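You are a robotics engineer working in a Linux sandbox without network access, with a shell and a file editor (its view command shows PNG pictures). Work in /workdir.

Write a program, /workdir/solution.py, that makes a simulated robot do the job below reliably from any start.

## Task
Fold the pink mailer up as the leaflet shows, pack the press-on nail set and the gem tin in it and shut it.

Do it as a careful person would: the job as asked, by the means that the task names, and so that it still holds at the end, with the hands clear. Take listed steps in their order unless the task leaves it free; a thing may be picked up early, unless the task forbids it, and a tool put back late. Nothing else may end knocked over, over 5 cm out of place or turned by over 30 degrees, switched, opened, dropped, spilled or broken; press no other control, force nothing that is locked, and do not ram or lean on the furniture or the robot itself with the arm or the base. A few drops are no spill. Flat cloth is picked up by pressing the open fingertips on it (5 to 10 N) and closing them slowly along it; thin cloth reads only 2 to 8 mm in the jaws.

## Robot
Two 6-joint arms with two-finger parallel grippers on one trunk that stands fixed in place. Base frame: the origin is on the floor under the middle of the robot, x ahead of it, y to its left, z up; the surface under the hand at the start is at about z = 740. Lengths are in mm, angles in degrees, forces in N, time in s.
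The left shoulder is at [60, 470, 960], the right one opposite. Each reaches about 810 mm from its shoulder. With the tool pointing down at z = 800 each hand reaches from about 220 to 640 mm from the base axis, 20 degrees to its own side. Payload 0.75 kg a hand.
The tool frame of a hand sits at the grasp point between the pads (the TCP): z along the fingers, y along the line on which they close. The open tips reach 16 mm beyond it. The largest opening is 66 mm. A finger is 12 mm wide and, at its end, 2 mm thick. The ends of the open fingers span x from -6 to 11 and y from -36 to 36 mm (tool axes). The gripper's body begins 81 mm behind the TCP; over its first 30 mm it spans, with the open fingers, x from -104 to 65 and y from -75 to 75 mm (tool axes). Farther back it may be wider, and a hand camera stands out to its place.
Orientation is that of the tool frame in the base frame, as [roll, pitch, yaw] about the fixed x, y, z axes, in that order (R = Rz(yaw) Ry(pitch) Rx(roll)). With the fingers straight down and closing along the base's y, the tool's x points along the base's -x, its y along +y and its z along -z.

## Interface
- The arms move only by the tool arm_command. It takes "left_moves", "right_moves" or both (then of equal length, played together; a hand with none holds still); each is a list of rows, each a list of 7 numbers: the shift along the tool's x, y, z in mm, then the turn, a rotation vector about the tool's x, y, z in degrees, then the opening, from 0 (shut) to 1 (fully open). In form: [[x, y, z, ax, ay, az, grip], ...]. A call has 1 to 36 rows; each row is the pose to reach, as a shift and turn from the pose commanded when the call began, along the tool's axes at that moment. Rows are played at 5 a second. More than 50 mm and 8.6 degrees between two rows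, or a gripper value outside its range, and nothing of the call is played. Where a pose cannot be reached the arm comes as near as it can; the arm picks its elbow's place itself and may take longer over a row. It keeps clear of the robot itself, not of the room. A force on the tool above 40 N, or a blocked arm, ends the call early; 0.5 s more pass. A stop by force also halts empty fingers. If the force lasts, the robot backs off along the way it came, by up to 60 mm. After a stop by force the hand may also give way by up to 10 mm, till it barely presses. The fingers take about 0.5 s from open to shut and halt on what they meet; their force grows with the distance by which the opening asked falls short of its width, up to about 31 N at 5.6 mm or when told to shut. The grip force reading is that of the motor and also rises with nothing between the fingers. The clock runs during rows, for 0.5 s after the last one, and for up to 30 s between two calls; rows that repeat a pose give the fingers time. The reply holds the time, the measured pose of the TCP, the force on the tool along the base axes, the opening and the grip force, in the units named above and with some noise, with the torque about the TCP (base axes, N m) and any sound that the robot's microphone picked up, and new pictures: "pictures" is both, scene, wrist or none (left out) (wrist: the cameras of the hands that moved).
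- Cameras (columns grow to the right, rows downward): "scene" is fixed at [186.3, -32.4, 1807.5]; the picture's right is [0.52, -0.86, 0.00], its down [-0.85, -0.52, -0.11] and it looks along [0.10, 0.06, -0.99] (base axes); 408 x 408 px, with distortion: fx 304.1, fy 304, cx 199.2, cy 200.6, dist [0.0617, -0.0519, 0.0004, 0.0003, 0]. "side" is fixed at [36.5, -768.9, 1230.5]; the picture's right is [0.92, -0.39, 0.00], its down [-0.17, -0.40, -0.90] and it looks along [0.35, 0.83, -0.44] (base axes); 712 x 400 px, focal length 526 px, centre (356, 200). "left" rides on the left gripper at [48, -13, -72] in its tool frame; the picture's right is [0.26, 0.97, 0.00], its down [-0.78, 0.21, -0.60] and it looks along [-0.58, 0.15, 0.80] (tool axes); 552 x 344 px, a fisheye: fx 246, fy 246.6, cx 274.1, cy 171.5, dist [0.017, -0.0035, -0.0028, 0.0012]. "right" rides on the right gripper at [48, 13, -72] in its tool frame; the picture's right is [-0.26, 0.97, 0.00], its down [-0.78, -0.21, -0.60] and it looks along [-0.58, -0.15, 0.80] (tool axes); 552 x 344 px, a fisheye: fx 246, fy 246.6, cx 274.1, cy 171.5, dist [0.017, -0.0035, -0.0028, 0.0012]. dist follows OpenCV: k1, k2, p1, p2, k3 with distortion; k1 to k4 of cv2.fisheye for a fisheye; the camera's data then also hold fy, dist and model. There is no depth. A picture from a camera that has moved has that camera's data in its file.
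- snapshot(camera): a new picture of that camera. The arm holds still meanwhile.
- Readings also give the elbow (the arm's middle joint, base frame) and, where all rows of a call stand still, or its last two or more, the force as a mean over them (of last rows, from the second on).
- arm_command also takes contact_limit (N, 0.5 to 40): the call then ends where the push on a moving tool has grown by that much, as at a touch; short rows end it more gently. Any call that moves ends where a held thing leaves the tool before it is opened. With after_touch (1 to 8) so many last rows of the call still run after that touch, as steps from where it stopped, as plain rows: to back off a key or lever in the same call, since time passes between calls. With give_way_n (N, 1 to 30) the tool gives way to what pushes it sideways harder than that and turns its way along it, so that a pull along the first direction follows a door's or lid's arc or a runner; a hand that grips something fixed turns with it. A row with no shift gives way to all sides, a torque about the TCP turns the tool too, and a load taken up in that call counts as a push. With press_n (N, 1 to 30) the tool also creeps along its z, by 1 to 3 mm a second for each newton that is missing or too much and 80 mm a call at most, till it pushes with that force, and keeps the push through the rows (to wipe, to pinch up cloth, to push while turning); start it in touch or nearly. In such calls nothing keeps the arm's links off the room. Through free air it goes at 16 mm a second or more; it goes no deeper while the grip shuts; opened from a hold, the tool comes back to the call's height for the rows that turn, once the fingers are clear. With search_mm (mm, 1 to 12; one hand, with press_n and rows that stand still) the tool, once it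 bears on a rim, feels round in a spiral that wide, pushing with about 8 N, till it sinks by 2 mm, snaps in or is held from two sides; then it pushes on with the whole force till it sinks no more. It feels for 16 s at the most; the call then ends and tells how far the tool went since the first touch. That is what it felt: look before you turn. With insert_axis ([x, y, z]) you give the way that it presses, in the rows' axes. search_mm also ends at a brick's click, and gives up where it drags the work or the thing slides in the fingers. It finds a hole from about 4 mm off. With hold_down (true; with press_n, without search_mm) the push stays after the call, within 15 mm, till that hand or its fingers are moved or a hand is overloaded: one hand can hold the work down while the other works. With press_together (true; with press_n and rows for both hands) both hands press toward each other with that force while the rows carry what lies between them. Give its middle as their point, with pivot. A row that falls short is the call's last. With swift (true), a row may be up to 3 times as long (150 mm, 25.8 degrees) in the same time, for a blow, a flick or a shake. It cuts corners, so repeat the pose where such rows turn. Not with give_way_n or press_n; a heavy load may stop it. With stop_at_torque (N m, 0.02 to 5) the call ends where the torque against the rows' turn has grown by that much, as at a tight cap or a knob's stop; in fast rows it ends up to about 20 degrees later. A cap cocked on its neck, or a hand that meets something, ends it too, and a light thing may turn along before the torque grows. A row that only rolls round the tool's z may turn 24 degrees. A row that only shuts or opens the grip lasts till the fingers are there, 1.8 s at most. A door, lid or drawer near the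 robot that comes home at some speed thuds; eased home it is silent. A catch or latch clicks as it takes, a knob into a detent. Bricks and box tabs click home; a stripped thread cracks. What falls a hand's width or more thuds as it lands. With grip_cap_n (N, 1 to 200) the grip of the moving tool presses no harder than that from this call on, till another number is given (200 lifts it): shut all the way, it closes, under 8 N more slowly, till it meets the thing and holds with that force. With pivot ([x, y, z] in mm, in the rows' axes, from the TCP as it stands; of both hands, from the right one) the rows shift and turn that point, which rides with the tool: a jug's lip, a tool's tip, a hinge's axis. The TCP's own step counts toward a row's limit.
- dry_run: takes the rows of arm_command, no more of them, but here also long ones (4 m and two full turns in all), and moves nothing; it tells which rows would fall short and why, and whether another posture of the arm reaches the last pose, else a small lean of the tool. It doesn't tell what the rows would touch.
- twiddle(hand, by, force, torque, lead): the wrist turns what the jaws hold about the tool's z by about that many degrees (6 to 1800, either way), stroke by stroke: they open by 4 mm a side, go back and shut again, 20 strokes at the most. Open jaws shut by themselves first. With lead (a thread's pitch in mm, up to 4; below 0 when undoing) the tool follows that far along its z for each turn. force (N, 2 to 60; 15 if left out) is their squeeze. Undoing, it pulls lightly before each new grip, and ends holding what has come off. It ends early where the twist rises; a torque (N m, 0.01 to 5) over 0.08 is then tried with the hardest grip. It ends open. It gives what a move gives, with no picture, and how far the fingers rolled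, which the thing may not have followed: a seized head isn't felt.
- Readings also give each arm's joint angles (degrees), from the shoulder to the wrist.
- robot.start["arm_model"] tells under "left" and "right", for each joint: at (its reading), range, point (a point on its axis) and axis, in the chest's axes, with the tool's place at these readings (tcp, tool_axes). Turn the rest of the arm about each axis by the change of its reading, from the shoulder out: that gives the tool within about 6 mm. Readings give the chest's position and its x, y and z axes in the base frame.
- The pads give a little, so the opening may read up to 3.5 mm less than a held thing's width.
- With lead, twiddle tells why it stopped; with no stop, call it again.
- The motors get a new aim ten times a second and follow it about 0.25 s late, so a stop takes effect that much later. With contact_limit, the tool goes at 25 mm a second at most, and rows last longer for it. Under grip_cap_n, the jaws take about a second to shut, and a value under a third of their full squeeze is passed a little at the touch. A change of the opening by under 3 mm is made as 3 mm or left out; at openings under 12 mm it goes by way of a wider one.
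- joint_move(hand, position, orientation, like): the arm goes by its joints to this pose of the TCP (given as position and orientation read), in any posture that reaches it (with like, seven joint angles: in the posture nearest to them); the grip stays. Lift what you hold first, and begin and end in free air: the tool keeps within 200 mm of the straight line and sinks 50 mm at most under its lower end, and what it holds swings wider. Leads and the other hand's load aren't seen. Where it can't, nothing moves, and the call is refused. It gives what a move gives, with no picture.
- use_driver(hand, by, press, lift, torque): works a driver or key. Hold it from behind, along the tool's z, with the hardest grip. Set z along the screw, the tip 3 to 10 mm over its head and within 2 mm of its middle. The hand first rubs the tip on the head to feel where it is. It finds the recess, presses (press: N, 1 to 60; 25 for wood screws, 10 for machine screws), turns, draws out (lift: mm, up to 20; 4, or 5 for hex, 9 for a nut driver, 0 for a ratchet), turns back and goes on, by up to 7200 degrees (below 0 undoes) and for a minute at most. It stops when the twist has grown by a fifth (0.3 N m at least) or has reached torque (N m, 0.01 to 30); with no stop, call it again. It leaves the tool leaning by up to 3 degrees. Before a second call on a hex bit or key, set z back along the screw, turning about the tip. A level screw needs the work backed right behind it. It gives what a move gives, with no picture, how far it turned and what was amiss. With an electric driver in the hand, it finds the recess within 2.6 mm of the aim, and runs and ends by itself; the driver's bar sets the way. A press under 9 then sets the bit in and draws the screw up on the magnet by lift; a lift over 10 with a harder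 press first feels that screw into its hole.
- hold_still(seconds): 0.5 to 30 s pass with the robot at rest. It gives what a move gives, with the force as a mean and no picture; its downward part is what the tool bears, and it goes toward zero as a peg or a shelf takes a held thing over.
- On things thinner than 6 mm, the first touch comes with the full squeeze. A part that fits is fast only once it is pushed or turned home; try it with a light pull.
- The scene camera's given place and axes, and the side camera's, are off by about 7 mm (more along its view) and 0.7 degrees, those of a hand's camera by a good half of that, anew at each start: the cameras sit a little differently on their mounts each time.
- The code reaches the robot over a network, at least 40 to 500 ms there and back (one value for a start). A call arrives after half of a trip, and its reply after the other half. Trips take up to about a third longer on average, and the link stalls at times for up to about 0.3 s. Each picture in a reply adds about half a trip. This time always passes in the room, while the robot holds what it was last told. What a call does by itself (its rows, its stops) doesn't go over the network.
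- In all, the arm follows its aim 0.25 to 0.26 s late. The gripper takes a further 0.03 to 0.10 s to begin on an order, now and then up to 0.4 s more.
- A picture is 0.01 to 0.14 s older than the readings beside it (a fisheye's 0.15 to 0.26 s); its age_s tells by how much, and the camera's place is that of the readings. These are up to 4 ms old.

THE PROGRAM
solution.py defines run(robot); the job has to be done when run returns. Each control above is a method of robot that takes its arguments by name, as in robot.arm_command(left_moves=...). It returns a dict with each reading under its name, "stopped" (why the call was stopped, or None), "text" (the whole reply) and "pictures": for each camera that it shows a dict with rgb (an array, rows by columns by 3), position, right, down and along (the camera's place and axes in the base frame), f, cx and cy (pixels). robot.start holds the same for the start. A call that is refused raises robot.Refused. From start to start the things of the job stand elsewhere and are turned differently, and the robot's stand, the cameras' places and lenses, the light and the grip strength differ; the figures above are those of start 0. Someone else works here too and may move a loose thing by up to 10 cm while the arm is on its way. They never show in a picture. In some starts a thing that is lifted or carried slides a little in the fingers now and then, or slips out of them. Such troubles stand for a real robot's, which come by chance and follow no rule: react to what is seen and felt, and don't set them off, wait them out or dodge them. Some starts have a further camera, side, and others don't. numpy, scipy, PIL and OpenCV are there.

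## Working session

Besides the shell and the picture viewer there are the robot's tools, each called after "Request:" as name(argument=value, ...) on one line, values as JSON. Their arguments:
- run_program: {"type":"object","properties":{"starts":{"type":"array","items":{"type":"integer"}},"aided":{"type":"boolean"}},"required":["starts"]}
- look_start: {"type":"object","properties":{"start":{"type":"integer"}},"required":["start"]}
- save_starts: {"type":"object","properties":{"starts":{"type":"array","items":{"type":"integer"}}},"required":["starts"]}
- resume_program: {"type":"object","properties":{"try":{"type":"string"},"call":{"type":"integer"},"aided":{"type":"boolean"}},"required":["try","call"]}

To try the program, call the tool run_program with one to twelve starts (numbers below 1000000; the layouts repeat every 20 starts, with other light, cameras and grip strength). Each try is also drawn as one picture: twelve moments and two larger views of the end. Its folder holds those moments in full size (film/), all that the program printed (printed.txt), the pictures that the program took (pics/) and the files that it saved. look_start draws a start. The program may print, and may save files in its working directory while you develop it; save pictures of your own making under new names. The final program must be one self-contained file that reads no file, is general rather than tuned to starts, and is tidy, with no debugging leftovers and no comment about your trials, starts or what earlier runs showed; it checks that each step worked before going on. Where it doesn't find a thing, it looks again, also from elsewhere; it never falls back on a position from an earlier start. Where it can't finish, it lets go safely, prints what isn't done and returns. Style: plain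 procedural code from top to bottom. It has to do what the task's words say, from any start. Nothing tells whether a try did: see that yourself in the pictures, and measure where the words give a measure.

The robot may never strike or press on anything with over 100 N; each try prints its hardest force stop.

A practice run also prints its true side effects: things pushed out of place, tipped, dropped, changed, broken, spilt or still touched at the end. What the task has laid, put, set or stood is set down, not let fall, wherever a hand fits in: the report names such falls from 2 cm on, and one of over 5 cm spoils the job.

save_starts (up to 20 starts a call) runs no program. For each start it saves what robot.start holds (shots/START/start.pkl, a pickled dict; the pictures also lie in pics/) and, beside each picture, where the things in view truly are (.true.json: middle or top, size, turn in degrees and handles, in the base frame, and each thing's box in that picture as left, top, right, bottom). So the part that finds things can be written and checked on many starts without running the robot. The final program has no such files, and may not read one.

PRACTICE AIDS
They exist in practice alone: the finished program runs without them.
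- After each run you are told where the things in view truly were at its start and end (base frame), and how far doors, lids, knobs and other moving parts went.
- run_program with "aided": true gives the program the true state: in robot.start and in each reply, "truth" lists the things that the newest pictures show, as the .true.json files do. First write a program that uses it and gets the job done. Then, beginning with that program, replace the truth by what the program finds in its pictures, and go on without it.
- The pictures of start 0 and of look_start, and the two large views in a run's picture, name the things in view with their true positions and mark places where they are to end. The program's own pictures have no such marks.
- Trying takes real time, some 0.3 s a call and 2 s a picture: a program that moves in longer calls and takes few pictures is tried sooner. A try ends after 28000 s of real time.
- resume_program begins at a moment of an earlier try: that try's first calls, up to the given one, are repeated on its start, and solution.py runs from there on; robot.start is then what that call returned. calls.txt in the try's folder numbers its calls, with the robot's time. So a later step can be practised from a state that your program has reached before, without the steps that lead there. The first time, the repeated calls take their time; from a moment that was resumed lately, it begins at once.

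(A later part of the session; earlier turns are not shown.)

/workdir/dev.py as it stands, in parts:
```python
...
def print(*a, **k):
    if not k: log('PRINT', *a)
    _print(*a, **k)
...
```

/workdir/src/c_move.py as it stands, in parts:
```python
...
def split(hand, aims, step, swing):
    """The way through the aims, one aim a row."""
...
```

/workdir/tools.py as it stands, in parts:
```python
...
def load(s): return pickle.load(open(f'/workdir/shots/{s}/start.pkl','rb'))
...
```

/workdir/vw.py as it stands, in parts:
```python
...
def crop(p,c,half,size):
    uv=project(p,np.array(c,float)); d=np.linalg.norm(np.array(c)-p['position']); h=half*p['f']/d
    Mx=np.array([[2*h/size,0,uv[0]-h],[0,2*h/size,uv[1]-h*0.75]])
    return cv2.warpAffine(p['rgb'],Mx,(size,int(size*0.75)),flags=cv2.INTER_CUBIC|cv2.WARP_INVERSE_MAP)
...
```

```bash
cd /workdir && for s in 1009 1010 1011 1013 1014 1016 1017 1018 1001 1002 1006 1012; do echo "== $s"; cat runs/115_start$s/printed.txt | tail -8; wc -l runs/115_start$s/calls.txt; done
```

```text
== 1009
The mailer is folded, packed and shut.
531 runs/115_start1009/calls.txt
== 1010
The mailer is folded, packed and shut.
501 runs/115_start1010/calls.txt
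== 1011
The mailer is folded, packed and shut.
498 runs/115_start1011/calls.txt
== 1013
The mailer is folded, packed and shut.
522 runs/115_start1013/calls.txt
== 1014
The mailer is folded, packed and shut.
515 runs/115_start1014/calls.txt
== 1016
The mailer is folded, packed and shut.
511 runs/115_start1016/calls.txt
== 1017
The mailer is folded, packed and shut.
542 runs/115_start1017/calls.txt
== 1018
The mailer is folded, packed and shut.
503 runs/115_start1018/calls.txt
== 1001
The mailer is folded, packed and shut.
518 runs/115_start1001/calls.txt
== 1002
The mailer is folded, packed and shut.
506 runs/115_start1002/calls.txt
== 1006
The mailer is folded, packed and shut.
525 runs/115_start1006/calls.txt
== 1012
The mailer is folded, packed and shut.
544 runs/115_start1012/calls.txt
```

```bash
cd /workdir && python3 - <<'E'
import glob
from PIL import Image, ImageDraw
S=[1009,1010,1011,1013,1014,1016,1017,1018,1001,1002,1006,1012]
for s in S:
    f=sorted(glob.glob(f'runs/115_start{s}/film/11_*.png'))[0]
    print(s,f,Image.open(f).size, Image.open(f'runs/115_start{s}/film.png').size)
for k,part in enumerate((S[:6],S[6:])):
    W,H=552,344
    sheet=Image.new('RGB',(W*2+344,H*len(part)//1),(0,0,0))
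    for i,s in enumerate(part):
        for j,cam in enumerate(('left','right','scene')):
            f=sorted(glob.glob(f'runs/115_start{s}/pics/*_{cam}.png'))[-1]
            im=Image.open(f).convert('RGB')
            if cam=='scene': im=im.resize((344,344))
            ImageDraw.Draw(im).text((4,4),f'{s} {f.split("/")[-1]}',fill=(255,255,0))
            sheet.paste(im,(j*W,i*H))
    sheet.save(f'/tmp/end_sheet{k}.png')
E
```

```text
1009 runs/115_start1009/film/11_1381s.png (640, 400) (1280, 1000)
1010 runs/115_start1010/film/11_1387s.png (640, 400) (1280, 1000)
1011 runs/115_start1011/film/11_1521s.png (640, 400) (1280, 1000)
1013 runs/115_start1013/film/11_1442s.png (640, 400) (1280, 1000)
1014 runs/115_start1014/film/11_1320s.png (640, 400) (1280, 1000)
1016 runs/115_start1016/film/11_1322s.png (640, 400) (1280, 1000)
1017 runs/115_start1017/film/11_1413s.png (640, 400) (1280, 1000)
1018 runs/115_start1018/film/11_1294s.png (640, 400) (1280, 1000)
1001 runs/115_start1001/film/11_1470s.png (640, 400) (1280, 1000)
1002 runs/115_start1002/film/11_1311s.png (640, 400) (1280, 1000)
1006 runs/115_start1006/film/11_1498s.png (640, 400) (1280, 1000)
1012 runs/115_start1012/film/11_1395s.png (640, 400) (1280, 1000)
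```

```bash
cd /workdir && python3 - <<'E'
import glob
from PIL import Image, ImageDraw
S=[1009,1010,1011,1013,1014,1016,1017,1018,1001,1002,1006,1012]
for k in range(3):
    part=S[4*k:4*k+4]
    sheet=Image.new('RGB',(1280,400*4),(0,0,0))
    for i,s in enumerate(part):
        im=Image.open(f'runs/115_start{s}/film.png').convert('RGB').crop((0,600,1280,1000))
        ImageDraw.Draw(im).text((600,4),f'{s}',fill=(255,255,0))
        sheet.paste(im,(0,i*400))
    sheet.save(f'/tmp/end_big{k}.png')
E
```

```text
(no output)
```

View /tmp/end_big0.png

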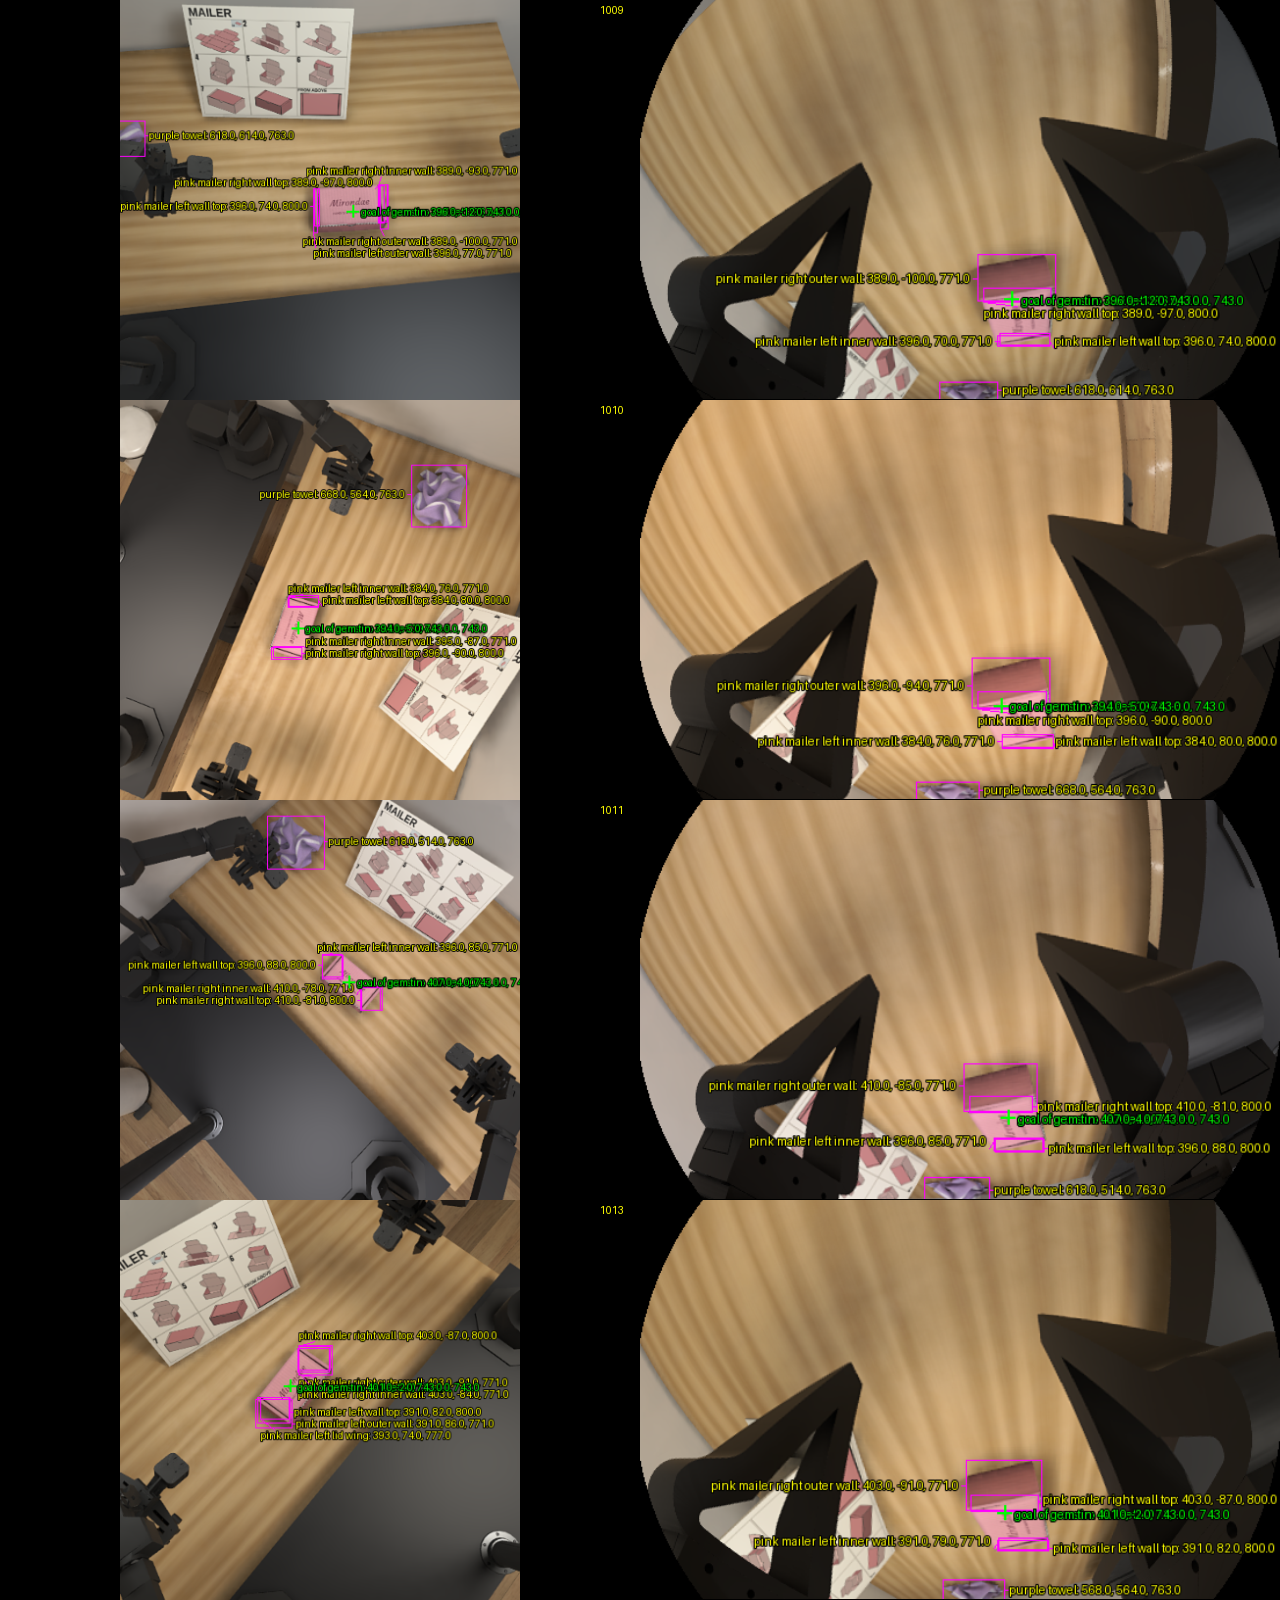

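```bash
cd /workdir && cat runs/115_start1009/pics/566_right.json | head -40; python3 - <<'E'
import glob, json
import numpy as np, cv2
from PIL import Image, ImageDraw
S=[1009,1010,1011,1013,1014,1016,1017,1018,1001,1002,1006,1012]
def proj(c,P):
    d=np.array(P)-np.array(c['position'])
    v=np.array([d@np.array(c['right']),d@np.array(c['down']),d@np.array(c['along'])])
    r=np.hypot(v[0],v[1])
    if 'fish' in str(c.get('model','')):
        k=np.arctan2(r,v[2])/r
    else: k=1/v[2]
    return c['cx']+c['f']*v[0]*k, c['cy']+c['f']*v[1]*k
for k in range(2):
    sheet=Image.new('RGB',(300*4,300*6),(0,0,0))
    for i,s in enumerate(S[6*k:6*k+6]):
        for j,cam in enumerate(('scene','left','right')):
            f=sorted(glob.glob(f'runs/115_start{s}/pics/*_{cam}.png'))[-1]
            c=json.load(open(f[:-4]+'.json'))
            u,v=proj(c,[395,-5,780])
            h=55 if cam=='scene' else 90
            im=Image.open(f).convert('RGB').crop((int(u-h),int(v-h),int(u+h),int(v+h))).resize((300,300),Image.LANCZOS)
            ImageDraw.Draw(im).text((4,4),f'{s} {f.split("/")[-1]}',fill=(255,255,0))
            sheet.paste(im,(j*300,i*300))
        f=sorted(glob.glob(f'runs/115_start{s}/film/11_*.png'))[0]
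        im=Image.open(f).convert('RGB').crop((170,50,470,350))
        sheet.paste(im,(900,i*300))
    sheet.save(f'/tmp/end_crop{k}.png')
E
```

```text
{"position": [358.7, -317.5, 954.9], "right": [-0.9475, 0.302, 0.105], "down": [0.2702, 0.5801, 0.7685], "along": [0.1711, 0.7564, -0.6312], "f": 246.0, "cx": 274.1, "cy": 171.5, "fy": 246.6, "dist": [0.017, -0.0035, -0.0028, 0.0012], "model": "fisheye", "age_s": 0.229}
```

View /tmp/end_crop0.png

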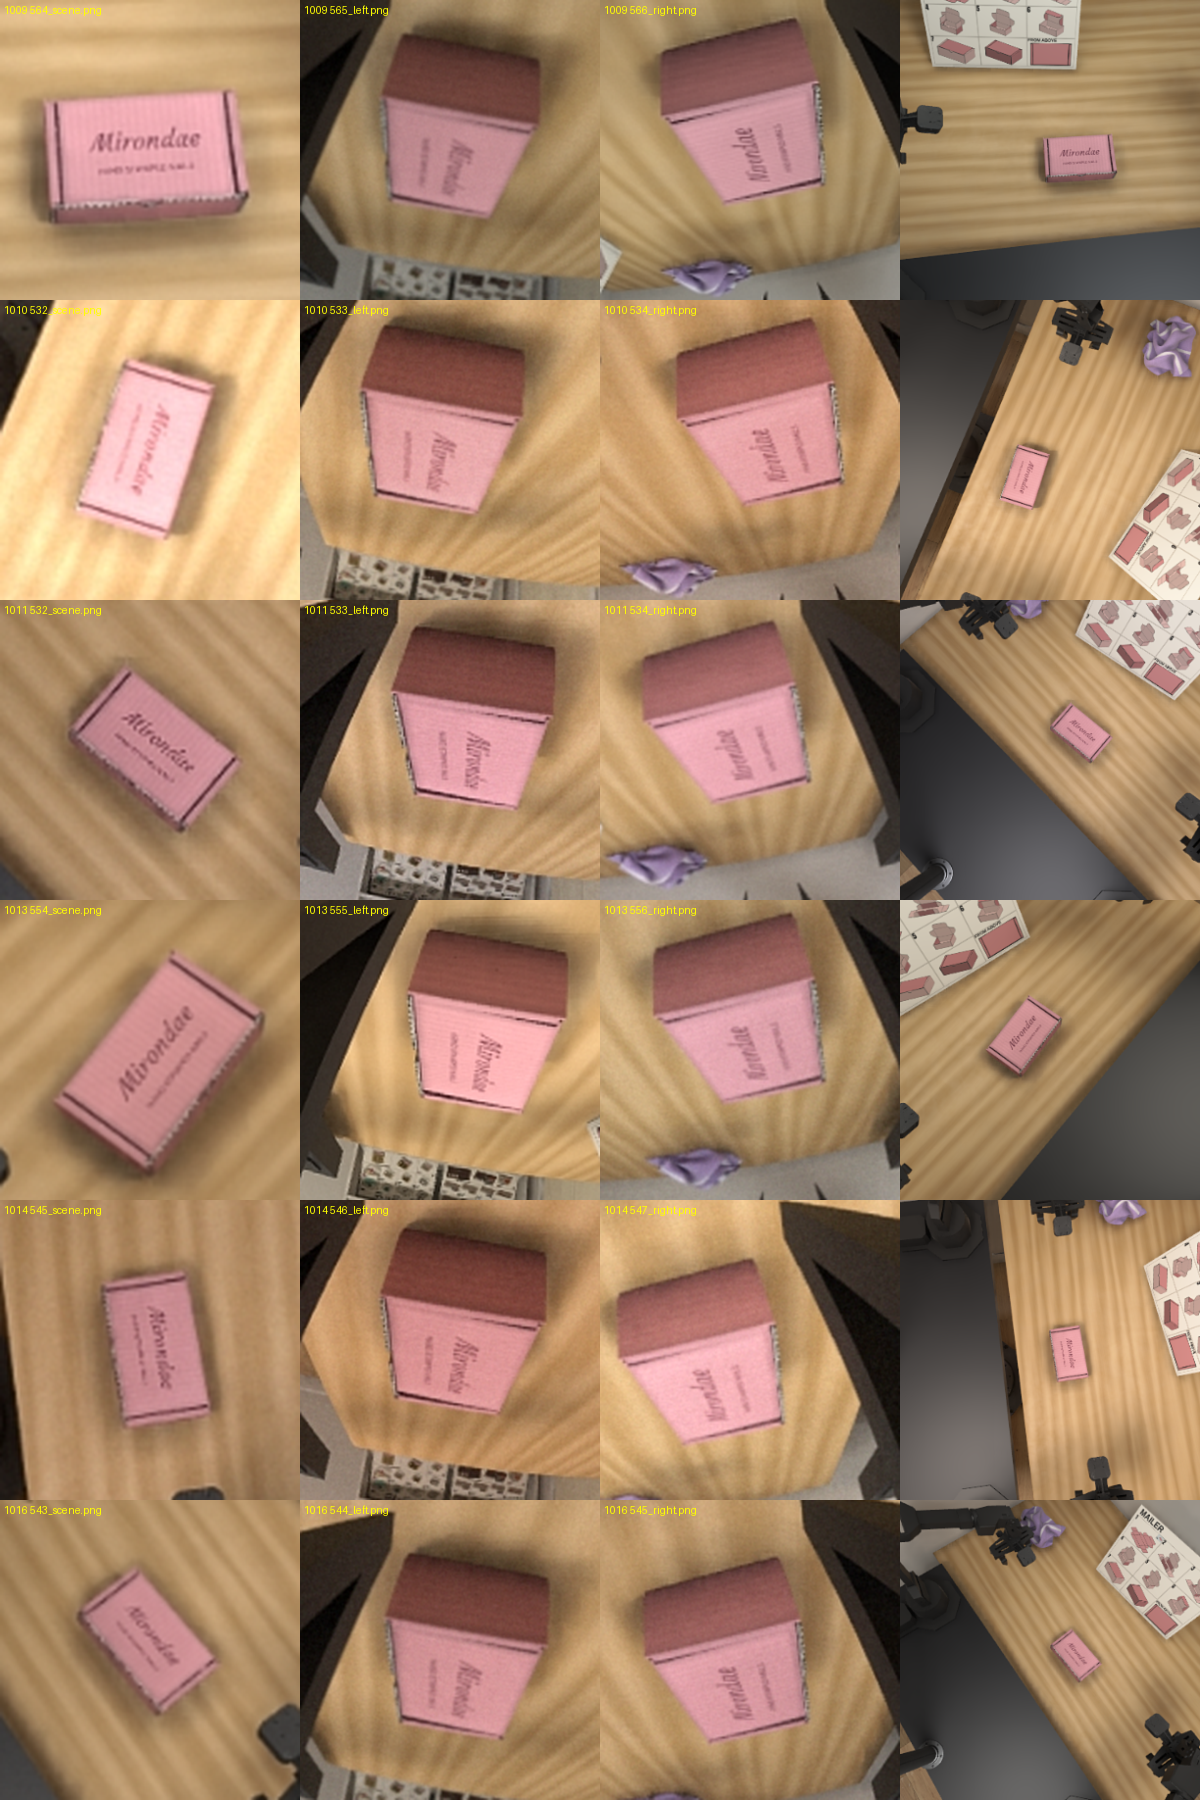

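View /tmp/end_crop1.png

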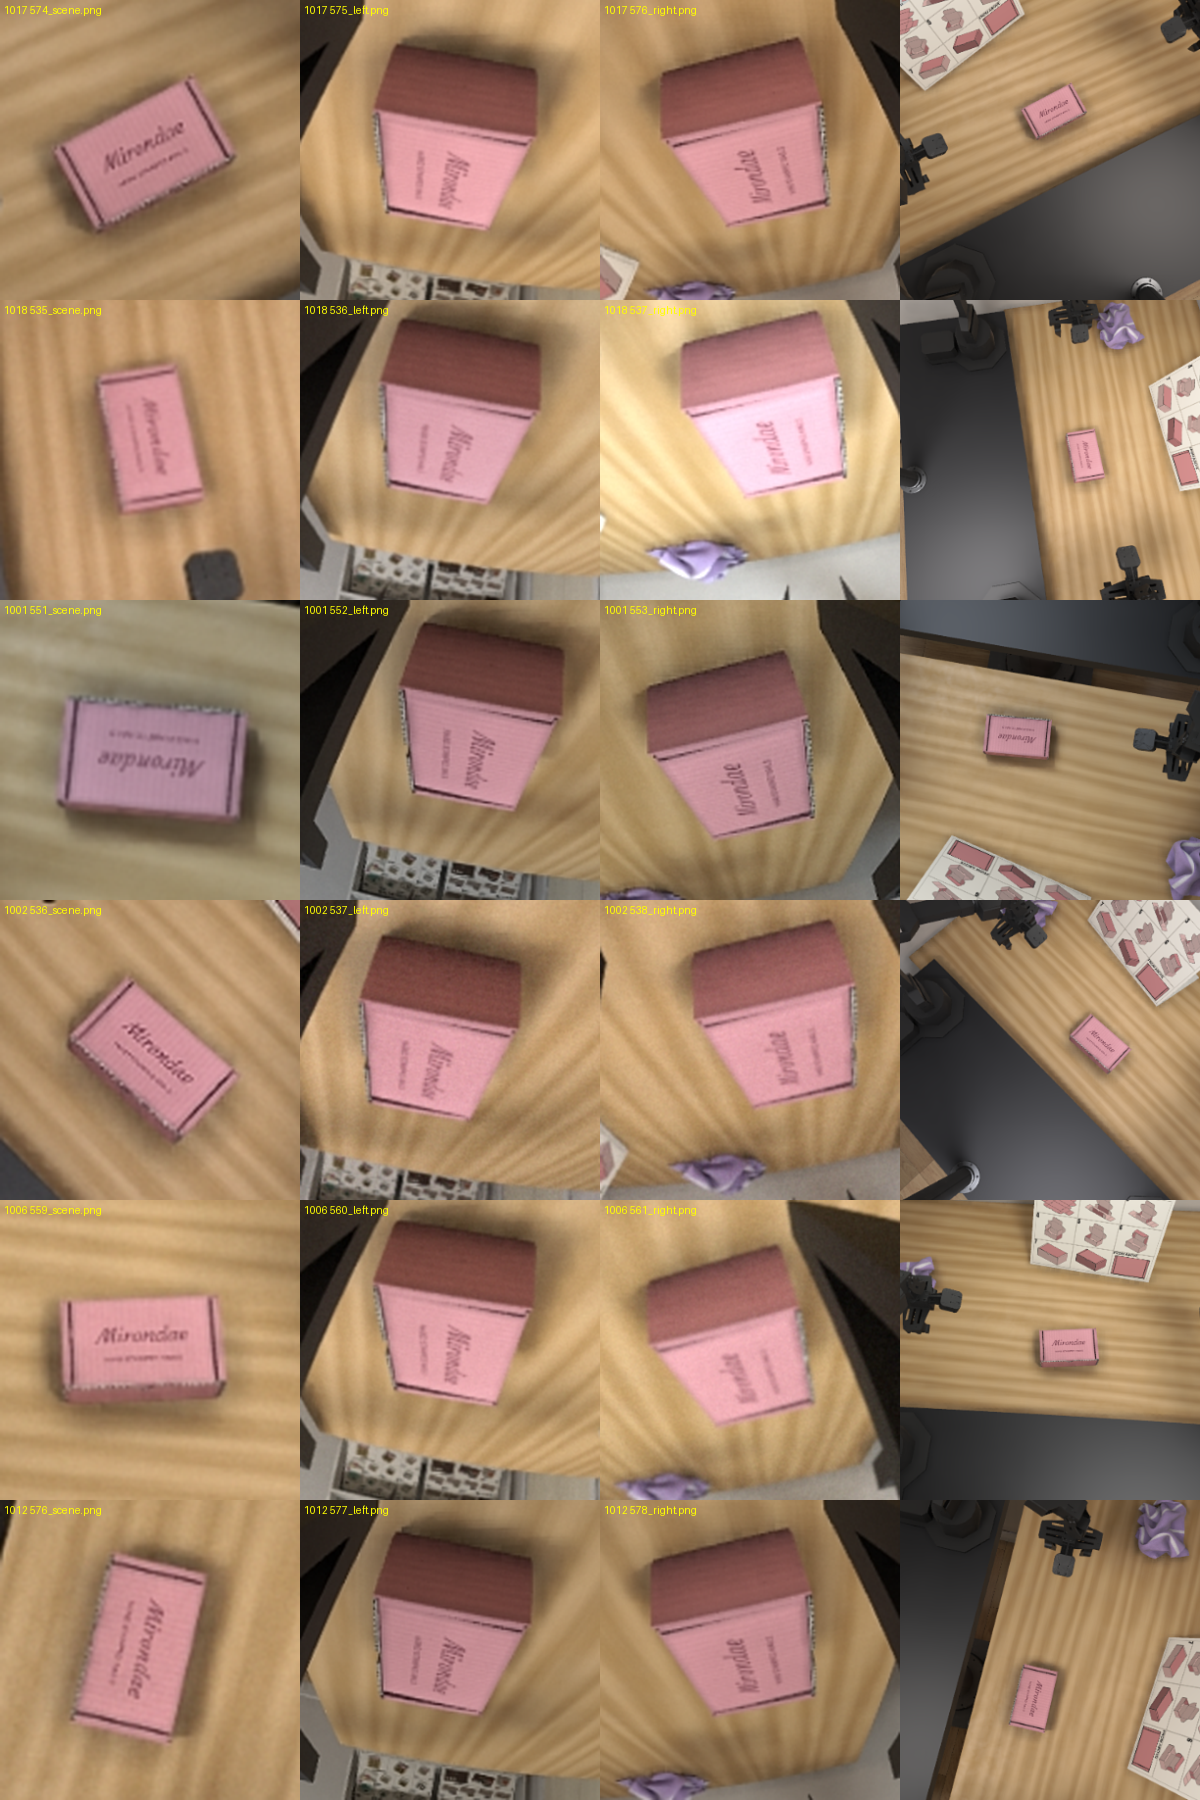

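```bash
cd /workdir && head -20 runs/115_start1011/calls.txt; grep -n "^def " solution.py | sed -n 1,200p | tail -50; sed -n '/^def run/,$p' solution.py
```

```text
1 5.2 s arm_command
2 5.7 s snapshot
3 9.8 s arm_command
4 10.3 s snapshot
5 14.0 s arm_command
6 14.5 s snapshot
7 17.5 s arm_command
8 17.9 s snapshot
9 24.8 s arm_command
10 25.3 s snapshot
11 30.7 s arm_command
12 31.2 s snapshot
13 39.8 s arm_command
14 41.5 s arm_command
15 44.6 s arm_command
16 45.0 s snapshot
17 48.7 s arm_command
18 49.2 s snapshot
19 52.3 s arm_command
20 52.8 s snapshot
855:def pick_up(hand, item, found):
879:def let_go(hand):
884:def make_room(item, middle):
903:def in_box(hand, x, y, z, gap=0):
909:def put_in(hand, item):
928:def within_walls(place):
932:def lies_inside(hand, item):
940:def pack(item):
955:def hold(hand, aim, push, height=110):
962:def release(hand, out=0, up=60):
967:def hold_card(hand, x, y, R, push):
971:def hold_floor(hand):
975:def look_level(holder, **expected):
982:def hold_inside(hand):
986:def hold_flap(hand, x=-22):
990:def over_wall(hand, tilt):
994:def on_wall(hand, z, gap):
1000:def flank_on(name, folds, point, overhang, R, off, finger=(-1, 0, 0)):
1009:def catch_edge(hand, edge, push, lift, attempt, height):
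1022:def lever_up(hand, attempt):
1034:def slant():
1039:def behind_lid(hand, back, front=0, off=0, push=0, reach=170, way=1):
1051:def get_behind_lid(hand, way=1):
1057:def leave_lid(hand, aims):
1061:def behind_front(hand, angle, push=0, force=0, out=0):
1072:def bear_down(hand, push, top):
1082:def push_front(hand, top):
1098:def overbend_back(hand, top):
1114:def start_creases(lid_hand):
1134:def raise_front(hand):
1150:def raise_back(hand):
1168:def nudge_lid(hand, beyond):
1176:def square_front(hand):
1184:def stand_upright(hand):
1203:def behind_ear(hand, wall, angle, off=0, push=0):
1214:def fold_ears(hand):
1233:def lift_flap(hand, attempt):
1259:def roll_over(hand):
1294:def fold_side(hand):
1335:def bend_against_lid(hand, bend, top, away):
1347:def fold_tuck(hand):
1372:def fold_wing(hand):
1398:def lower_lid(hand):
1414:def on_lid(hand, lid, push=0, back=20, gap=66):
1420:def lead_tuck_in(hand):
1435:def shut(hand):
1462:def attempts(done, complaint, passable=None):
1472:def back_off():
1484:def persist(step, *arguments):
1498:def run(robot):
def run(robot):
    begin(robot)
    try:
        persist(lay_out)
        lid_hand = S['lid hand']
        persist(start_creases, lid_hand)
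        persist(raise_front, OTHER[lid_hand])
        persist(raise_back, lid_hand)
        if fold('front') < 66:      # the lid has bent it out again
            persist(raise_front, OTHER[lid_hand])
        S['place'] = WORKPLACE
        persist(drag, EXACT)
        for hand in HANDS:
            persist(fold_ears, hand)
        for hand in HANDS:
            persist(fold_side, hand)
        for item in WIDTH:
            persist(pack, item)
        persist(fold_tuck, 'right')
        for hand in HANDS:
            persist(fold_wing, hand)
        persist(shut, 'right')
        stand_aside()
        print('The mailer is folded, packed and shut.')
    except (Unfinished, Stopped, robot.Refused) as trouble:
        print(f'The job is not finished: {trouble}.')
        back_off()
```

```bash
cd /workdir && for s in 1011 1009 1010 1013 1014 1016 1017 1018 1001 1002 1006 1012; do echo "== $s: $(ls runs/115_start$s/pics/*.png | sed 's/.*\///; s/.png//' | awk -F_ '{printf "%s", substr($2,1,1)=="s" ? ($2=="scene"?" S":"d") : substr($2,1,1)}')"; done
```

```text
== 1011: lr Sd Slllllrrrrr S Sr S S Slr Slr Slr Sllllllllrrrrrrrr Sl Sl Sr Sl Sl Sl Sl Sl Sr Sr Sr Sr Slr Sl Sl Sl Slr Sr Sr Sr Slr Sl Sl Sl Sl Sl Sl Sl Sl Slr Sr Sr Sr Sr Slr Sr Slrr Slr Sl Srll Slr Sr Sr Slr Sl Sl Slr Sr Sr Slr Slr Slr
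== 1009: lr Sd Slllllrrrrr S Sr Slr S Slr Slr Sllllllllrrrrrrrr Sl Sl Sr Sl Sr Sl Sl Sl Sl Sl Sr Sr Sr Sr Slr Slr Sl Sl Sl Slr Sr Sr Sr Slr Sl Sl Sl Sl Sl Sl Sl Sl Slr Sr Sr Sr Sr Slr Slrr Slrr Slr Sl Srll Slr Sr Sr Slr Sl Sl Slr Slr Sr Sr Slr Slr Slr
== 1010: lr Sd Slllllrrrrr S Slrr Slr S Slr Slr Sllllllllrrrrrrrr Sr Sr Sl Sr Sr Sr Sr Sr Sl Sl Sl Sl Slr Sl Sl Sl Slr Sr Sr Sr Slr Sl Sl Sl Sl Sl Sl Sl Slr Sr Sr Sr Sr Slr Slrr Slrr Slr Slr Sl Srll Slr Sr Sr Slr Sl Sl Slr Sr Sr Slr Slr Slr
== 1013: lr Sd Slllllrrrrr S Slrr S S Slr Slr Slr Sllllllllrrrrrrrr Sr Sr Sl Sr Sr Sr Sr Sr Slr Sl Sl Sl Sl Slr Sl Sl Sl Slr Sr Sr Sr Slr Sl Sl Sl Sl Sl Sl Sl Sl Slr Sr Sr Sr Sr Sr Slr Sr Slrr Slr Sl Srll Slr Sr Sr Slr Sl Sl Slr Sr Sr Slr Slr Slr
== 1014: lr Sd Slllllrrrrr S Sr Slr S Slr Slr Slr Sllllllllrrrrrrrr Sr Sr Sl Sr Sr Sr Sr Sr Sl Sl Sl Sl Slr Sl Sl Sl Slr Sr Sr Sr Slr Sl Sl Sl Sl Sl Sl Sl Sl Slr Sr Sr Sr Sr Slr Slrr Slrr Slr Sl Srll Slr Sr Sr Slr Sl Sl Slr Slr Sr Sr Slr Slr Slr
== 1016: lr Sd Slllllrrrrr S Slrr Slr S Slr Slr Sllllllllrrrrrrrr Sr Sr Sl Sr Sr Sr Sr Sr Sl Sl Sl Sl Slr Sl Sl Sl Slr Sr Sr Sr Slr Sl Sl Sl Sl Sl Sl Sl Sl Slr Sr Sr Sr Sr Slr Slrr Slrr Slr Sl Srll Slr Sr Sr Slr Sl Sl Slr Sr Sr Slr Slr Slr
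== 1017: lr Sd Slllllrrrrr S Slrr Slr S Slr Slr Slr Sllllllllrrrrrrrr Sl Sl Sr Sl Sr Sl Sl Sl Sl Sl Slr Sr Sr Sr Sr Slr Sl Sl Sl Slr Sr Sr Sr Slr Sl Sl Sl Sl Sl Sl Sl Sl Slr Sr Sr Sr Sr Slr Slrr Slrr Slr Slr Sl Srll Slr Sr Sr Slr Sl Sl Slr Sr Sr Slr Slr Slr
== 1018: lr Sd Slllllrrrrr S Slr S Slr Slr Slr Sllllllllrrrrrrrr Sr Sr Sl Sr Sr Sr Sr Sr Sl Sl Sl Sl Slr Sl Sl Sl Slr Sr Sr Sr Slr Sl Sl Sl Sl Sl Sl Sl Sl Slr Sr Sr Sr Sr Slr Slrr Slrr Slr Sl Srll Slr Sr Sr Slr Sl Sl Slr Slr Sr Sr Slr Slr Slr
== 1001: lr Sd Slllllrrrrr S Slrr Slr Sl Slr Slr Sllllllllrrrrrrrr Sr Sr Sl Sr Sr Sr Sr Sr Slr Sl Sl Sl Sl Slr Sl Sl Sl Slr Sr Sr Sr Slr Sl Sl Sl Sl Sl Sl Sl Sl Slr Sr Sr Sr Sr Slr Slrr Slrr Slr Sll Srll Slr Sr Sr Slr Sl Sl Slr Sr Sr Slr Slr Slr
== 1002: lr Sd Slllllrrrrr S Sr S S Slr Slr Slr Sllllllllrrrrrrrr Sl Sl Sr Sl Sl Sl Sl Sl Sr Sr Sr Sr Slr Sl Sl Sl Slr Sr Sr Sr Slr Sl Sl Sl Sl Sl Sl Sl Sl Slr Sr Sr Sr Sr Slr Sr Slrr Slr Slr Sl Srll Slr Sr Sr Slr Sl Sl Slr Sr Sr Slr Slr Slr
== 1006: lr Sd Slllllrrrrr S Slrlrr Slr S Slr Slr Slr Sllllllllrrrrrrrr Sl Sl Sr Sl Sl Sl Sl Sl Sr Sr Sr Sr Slr Sl Sl Sl Slr Sr Sr Sr Slr Sl Sl Sl Sl Sl Sl Sl Sl Slr Sr Sr Sr Sr Slr Slrr Slrr Slrr Slr Sl Srll Slr Sr Sr Slr Sl Sl Slr Sr Sr Slr Slr Slr
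== 1012: lr Sd Slllllrrrrr S Slrrr Slrlrr S S Slr Slr Slr Sllllllllrrrrrrrr Sr Sr Sl Sr Sr Sr Sr Sr Sl Sl Sl Sl Slr Sl Sl Sl Slr Sr Sr Sr Slr Sl Sl Sl Sl Sl Sl Sl Sl Slr Sr Sr Sr Sr Slr Sr Slrr Slr Sl Srll Slr Sr Sr Slr Slr Sl Sl Slr Sr Sr Sr Slr Slr Slr
```

```bash
cd /workdir && sed -n 760,953p solution.py; sed -n 1462,1497p solution.py; grep -n "def lay_out" -A45 solution.py
```

```text
    go({hand: [tips(hand, points[hand], 0, 4), slowly(tips(hand, points[hand], 0, 3, 8), 5)] for hand in HANDS}, 10)
    go({hand: slide(hand, points[hand]) for hand in HANDS}, 10)


def against_wall(hand, y, off=0, way=1):
    """Shut fingertips against the back wall, or with way -1 against the front wall."""
    return at((way * (58.5 + off), y * SIDE[hand], 47), lean(hand, 62, 90 - 90 * way, 90 + 20 * way))


def slide_box(now, pose):
    """Slides the mailer sideways between both hands, then pushes it at its back or its front."""
    def tips(hand, u, off, push=0, rows=0):
        x, y, yaw = now + (pose - now) * V(0, u, u)
        out = Rz(yaw) @ V(0, SIDE[hand], 0)
        p = V(x - 8, y, TABLE + 28) + out * (93.5 + off)
        return slowly(aim_at(p, Rz(yaw) @ lean(hand, 45, 90), 56, -out * push), rows)

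    if np.any(abs(pose - now)[1:] > (6, 2)):
        rows = 5 + int(np.linalg.norm((pose - now) * V(0, 1, 3)) / 9)
        travel_to({hand: tips(hand, 0, 50) for hand in HANDS}, 100)
        go({hand: [tips(hand, 0, 8, 0, 3), tips(hand, 0, 0, 5, 5), tips(hand, 1, 0, 5, rows), tips(hand, 1, 4, 0, 4),
                   tips(hand, 1, 50, 0, 3)] for hand in HANDS})
        S['fit'].update(y=pose[1], yaw=pose[2])
    way, distance = np.sign(now[0] - pose[0]), abs(now[0] - pose[0])
    if distance > 5:
        push = (70, 14, 4), (70, -distance, 4 + int(distance / 7)), (70, 10 - distance, 3), (170, 14 - distance, 4)
        travel_to({hand: against_wall(hand, 150, 14, way) for hand in HANDS}, 0)
        go({hand: [slowly(against_wall(hand, y, off, way), rows) for y, off, rows in push] for hand in HANDS})


def drag(tolerance):
    """Brings the mailer to its place if x, y or yaw is beyond the tolerance, unless a side is half done."""
    walls = [fold(hand + ' outer wall') for hand in HANDS]
    for attempt in range(TRIES + 2):
        now = V(fold('x'), fold('y'), fold('yaw'))
        if np.all(abs(S['place'] - now) < V(*tolerance) * (1 + attempt / 3)) or max(walls) > 10 and min(walls) < 80:
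            return
        (slide_box if min(walls) >= 80 else slide_blank)(now, S['place'])
        S['fit'].update(zip(('x', 'y', 'yaw'), S['place']))
        look(*HANDS)
    raise Unfinished('the mailer cannot be brought within reach')


def lay_out():
    """Clears the table's middle, brings the blank there and chooses the hand that works at the lid."""
    calibrate(FIRST_VIEWS)
    S['lid hand'], S['place'] = choose_workplace()
    for item in WIDTH:
        make_room(item, S['place'][1])
    look(*HANDS)
    drag(EXACT)
    calibrate(CLOSE_VIEWS)


# ---------------------------------------------------------------- the nail set and the gem tin

WIDTH = {'nail set': 54, 'gem tin': 48}
RADIUS = {'nail set': 52, 'gem tin': 24}
AHEAD = {'nail set': 5, 'gem tin': 1}       # how far beyond an item's middle the fingertips take it


def spot(item):
    """Looks for an item on the table, from the scene camera first and then from the hands."""
    stand_aside()
    found = find_item(take('scene'), item, MIDDLE, 560)
    for y, hand in itertools.product((400, 470, 320, 220), HANDS):
        if found:
            break
        travel(hand, dict(aside(hand), p=V(350, y * SIDE[hand], TABLE + 160)), 150)
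        found = find_item(take(hand), item, (350, (y - 100) * SIDE[hand]), 260)
    if not found:
        raise Unfinished(f'the {item} is not to be seen')
    return found


def grip_aim(hand, item, place, heading):
    """The grip across an item that the arm reaches with ease, clear of the robot's stand."""
    options = []
    for yaw in heading + np.arange(0, 360, 180 if item == 'nail set' else 15):
        aim = aim_at(V(*place, TABLE + 5) + Rz(yaw) @ V(AHEAD[item], 0, 0), Rz(yaw) @ Ry(-15) @ lean(hand, 0, 180), 66)
        q = joints_for(hand, aim)
        housing = (aim['p'] + aim['R'] @ V(-108, 0, -125))[0] - 22
        strain = max(0, 190 - housing) + max(0, abs(q[5]) - 160) + max(0, q[2] - 145) + max(0, 25 - q[4])
        options.append((100 * strain + q[5], aim))
    return min(options, key=lambda option: option[0])[1]


def holds(hand, item):
    return abs(S['reply'][hand + '_opening'] + 1 - WIDTH[item]) < 4


def close_on(hand, aim):
    move(hand, [slowly(aim, 2), slowly(dict(aim, gap=0), 1), slowly(dict(aim, gap=0), 5)], grip_cap_n=10)


def pick_up(hand, item, found):
    """Takes an item from the table, looking at it again from right above."""
    for _ in range(2 * TRIES):
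        aim = grip_aim(hand, item, *found)
        nearby = np.linalg.norm(aim['p'] - S['aim'][hand]['p']) < 120
        travel(hand, shifted(aim, z=45), 50 if nearby else 130)
        anchor(hand)
        again = find_item(take(hand), item, found[0], 150)
        moved = not again or np.linalg.norm(again[0] - found[0]) > 12 or abs((again[1] - found[1] + 90) % 180 - 90) > 12
        found = again or spot(item)
        if moved:
            continue
        aim = grip_aim(hand, item, *found)
        move(hand, route(hand, shifted(aim, z=30), 25) + [shifted(aim, z=20)], 12)
        aim['p'] -= miss(hand) * V(1, 1, 0)
        move(hand, [slowly(shifted(aim, z=17), 2), shifted(aim, z=4)], 7)
        if tip_height(hand) < 14 and S['reply'][hand + '_force'][2] < 12:
            close_on(hand, aim)
            if holds(hand, item):
                return
        move(hand, [slowly(aim, 3), shifted(aim, z=45)], 15, grip_cap_n=200)
    raise Unfinished(f'the {item} cannot be picked up')


def let_go(hand):
    aim = dict(S['aim'][hand], gap=66)
    move(hand, [slowly(aim, 4), shifted(aim, z=60)], 20, grip_cap_n=200)


def make_room(item, middle):
    """Sets an item aside if the flaps and the hands need its place, with the mailer at y = middle or 0."""
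    for _ in range(TRIES):
        place, heading = spot(item)
        hand = 'left' if place[1] > 0 else 'right'
        limit = max(0, middle * SIDE[hand]) + 258 + RADIUS[item]
        if abs(place[1]) > limit:
            return
        pick_up(hand, item, (place, heading))
        aim = S['aim'][hand]
        goal = dict(aim, p=V(np.clip(aim['p'][0], 310, 380), SIDE[hand] * (limit + 27), aim['p'][2]))
        try:
            move(hand, [shifted(aim, z=12), shifted(goal, z=12), goal], 15, carrying=True)
        except Stopped:
            pass
        let_go(hand)
    raise Unfinished(f'the {item} cannot be moved out of the way')


def in_box(hand, x, y, z, gap=0):
    """The grip on an item over the floor, leaning clear of the lid and the side wall; z is its lowest edge."""
    roll = Rx(10 * SIDE[hand])
    return at(V(x, y, z + 7.7) + roll @ V(0, 0, 5), roll @ Ry(-15) @ lean(hand, 0, 180), gap)


def put_in(hand, item):
    """Carries the held item over the side wall and sets it on the floor, the nail set against the back wall."""
    s, y = SIDE[hand], 35 * SIDE[hand]
    move(hand, [shifted(S['aim'][hand], z=20)], 15, carrying=True)
    travel(hand, in_box(hand, -10, 250 * s, 15), 25, carrying=True)
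    look(OTHER[hand])
    move(hand, [in_box(hand, -10, 190 * s, 78), in_box(hand, -5, y, 78), in_box(hand, 6, y, 78)], carrying=True)
    seen = find_item(take(hand), item, S['aim'][hand]['p'], 70, TABLE + tip_height(hand) + 12)
    if not seen or not holds(hand, item):
        raise Stopped('the item slipped')
    x = 6 + np.clip(1 - in_mailer(seen[0])[0], -8, 8)
    snug = x + (7 if item == 'nail set' else 0)
    move(hand, [in_box(hand, x, y, 76), in_box(hand, x, y, 4), in_box(hand, snug, y, 2), in_box(hand, snug, y, -1)], 10,
         carrying=True)
    gap = WIDTH[item] + 7
    move(hand, [slowly(in_box(hand, snug, y, -1, gap), 4), in_box(hand, snug - 2, y, 15, gap),
                in_box(hand, 4, y, 80, gap), in_box(hand, -5, y, 85, 66)], 15, grip_cap_n=200)


def within_walls(place):
    return np.all(abs(in_mailer(place)) < (45, 75))


def lies_inside(hand, item):
    """Looks into the mailer from above."""
    travel(hand, in_box(hand, -5, 30 * SIDE[hand], 85, 66), 95)
    seen = find_item(take(hand), item, (fold('x'), fold('y')), 110, TABLE + 20)
    move(hand, [shifted(S['aim'][hand], -10, 190 * SIDE[hand], 20)])
    return seen and within_walls(seen[0])


def pack(item):
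    """The nearer hand puts the item in its half of the mailer."""
    for _ in attempts(lambda: item in S['packed'], f'the {item} is not in the mailer'):
        found = spot(item)
        hand = 'left' if found[0][1] > 0 else 'right'
        if not within_walls(found[0]):
            pick_up(hand, item, found)
            put_in(hand, item)
        if lies_inside(hand, item):
            S['packed'].add(item)
        look(*HANDS)


# ---------------------------------------------------------------- holding the mailer down
def attempts(done, complaint, passable=None):
    """Counts the attempts at a step till done() holds; after the last one, passable() will do."""
    for attempt in range(TRIES):
        if done():
            return
        yield attempt
    if not (passable or done)():
        raise Unfinished(complaint)


def back_off():
    """Takes both hands away from the work the way that their fingers came."""
    for _ in range(TRIES):
        try:
            opened = {hand: dict(aim, gap=min(66, S['reply'][hand + '_opening'] + 8)) for hand, aim in S['aim'].items()}
            go({hand: [slowly(shifted(aim), 4), backed(aim, 60), shifted(backed(aim, 60), z=40)]
                for hand, aim in opened.items()}, 15, grip_cap_n=200)
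            return stand_aside()
        except (Stopped, S['robot'].Refused):
            pass


def persist(step, *arguments):
    """Does a step; if it is stopped, backs off, looks at what it has left and starts the step again."""
    for _ in range(TRIES):
        try:
            if step is not lay_out:
                drag(ROUGH)
            return step(*arguments)
        except Stopped as stop:
            reason = stop
            back_off()
            look(*HANDS)
    raise Unfinished(f'a step keeps failing ({reason})')


803:def lay_out():
804-    """Clears the table's middle, brings the blank there and chooses the hand that works at the lid."""
805-    calibrate(FIRST_VIEWS)
806-    S['lid hand'], S['place'] = choose_workplace()
807-    for item in WIDTH:
808-        make_room(item, S['place'][1])
809-    look(*HANDS)
810-    drag(EXACT)
811-    calibrate(CLOSE_VIEWS)
812-
813-
814-# ---------------------------------------------------------------- the nail set and the gem tin
815-
816-WIDTH = {'nail set': 54, 'gem tin': 48}
817-RADIUS = {'nail set': 52, 'gem tin': 24}
818-AHEAD = {'nail set': 5, 'gem tin': 1}       # how far beyond an item's middle the fingertips take it
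819-
820-
821-def spot(item):
822-    """Looks for an item on the table, from the scene camera first and then from the hands."""
823-    stand_aside()
824-    found = find_item(take('scene'), item, MIDDLE, 560)
825-    for y, hand in itertools.product((400, 470, 320, 220), HANDS):
826-        if found:
827-            break
828-        travel(hand, dict(aside(hand), p=V(350, y * SIDE[hand], TABLE + 160)), 150)
829-        found = find_item(take(hand), item, (350, (y - 100) * SIDE[hand]), 260)
830-    if not found:
831-        raise Unfinished(f'the {item} is not to be seen')
832-    return found
833-
834-
835-def grip_aim(hand, item, place, heading):
836-    """The grip across an item that the arm reaches with ease, clear of the robot's stand."""
837-    options = []
838-    for yaw in heading + np.arange(0, 360, 180 if item == 'nail set' else 15):
839-        aim = aim_at(V(*place, TABLE + 5) + Rz(yaw) @ V(AHEAD[item], 0, 0), Rz(yaw) @ Ry(-15) @ lean(hand, 0, 180), 66)
840-        q = joints_for(hand, aim)
841-        housing = (aim['p'] + aim['R'] @ V(-108, 0, -125))[0] - 22
842-        strain = max(0, 190 - housing) + max(0, abs(q[5]) - 160) + max(0, q[2] - 145) + max(0, 25 - q[4])
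843-        options.append((100 * strain + q[5], aim))
844-    return min(options, key=lambda option: option[0])[1]
845-
846-
847-def holds(hand, item):
848-    return abs(S['reply'][hand + '_opening'] + 1 - WIDTH[item]) < 4
```

```bash
cd /workdir && python3 - <<'E'
import glob,re
from PIL import Image, ImageDraw
def seq(s):
    fs=sorted(glob.glob(f'runs/115_start{s}/pics/*.png'))
    return fs,''.join({'scene':'S','side':'d','left':'l','right':'r'}[f[:-4].split('_')[-1]] for f in fs)
rows=[]
for s,pat,n,last in ((1006,'SlrrSlrrSlrrSlr',12,True),(1012,'SlrrrSlrlrr',12,False),(1001,'SllSrll',7,True),(1006,'SlrlrrSlr',9,False)):
    fs,t=seq(s)
    i=t.rfind(pat) if last else t.find(pat)
    rows.append((s,fs[i:i+n]))
W,H=300,200
lines=[]
for s,fs in rows:
    for k in range(0,len(fs),6): lines.append((s,fs[k:k+6]))
sheet=Image.new('RGB',(W*6,H*len(lines)))
for i,(s,fs) in enumerate(lines):
    for j,f in enumerate(fs):
        im=Image.open(f).convert('RGB'); im.thumbnail((W,H))
        ImageDraw.Draw(im).text((4,4),f'{s} {f.split("/")[-1]}',fill=(255,255,0))
        sheet.paste(im,(j*W,i*H))
sheet.save('/tmp/extra.png')
E
```

```text
(no output)
```

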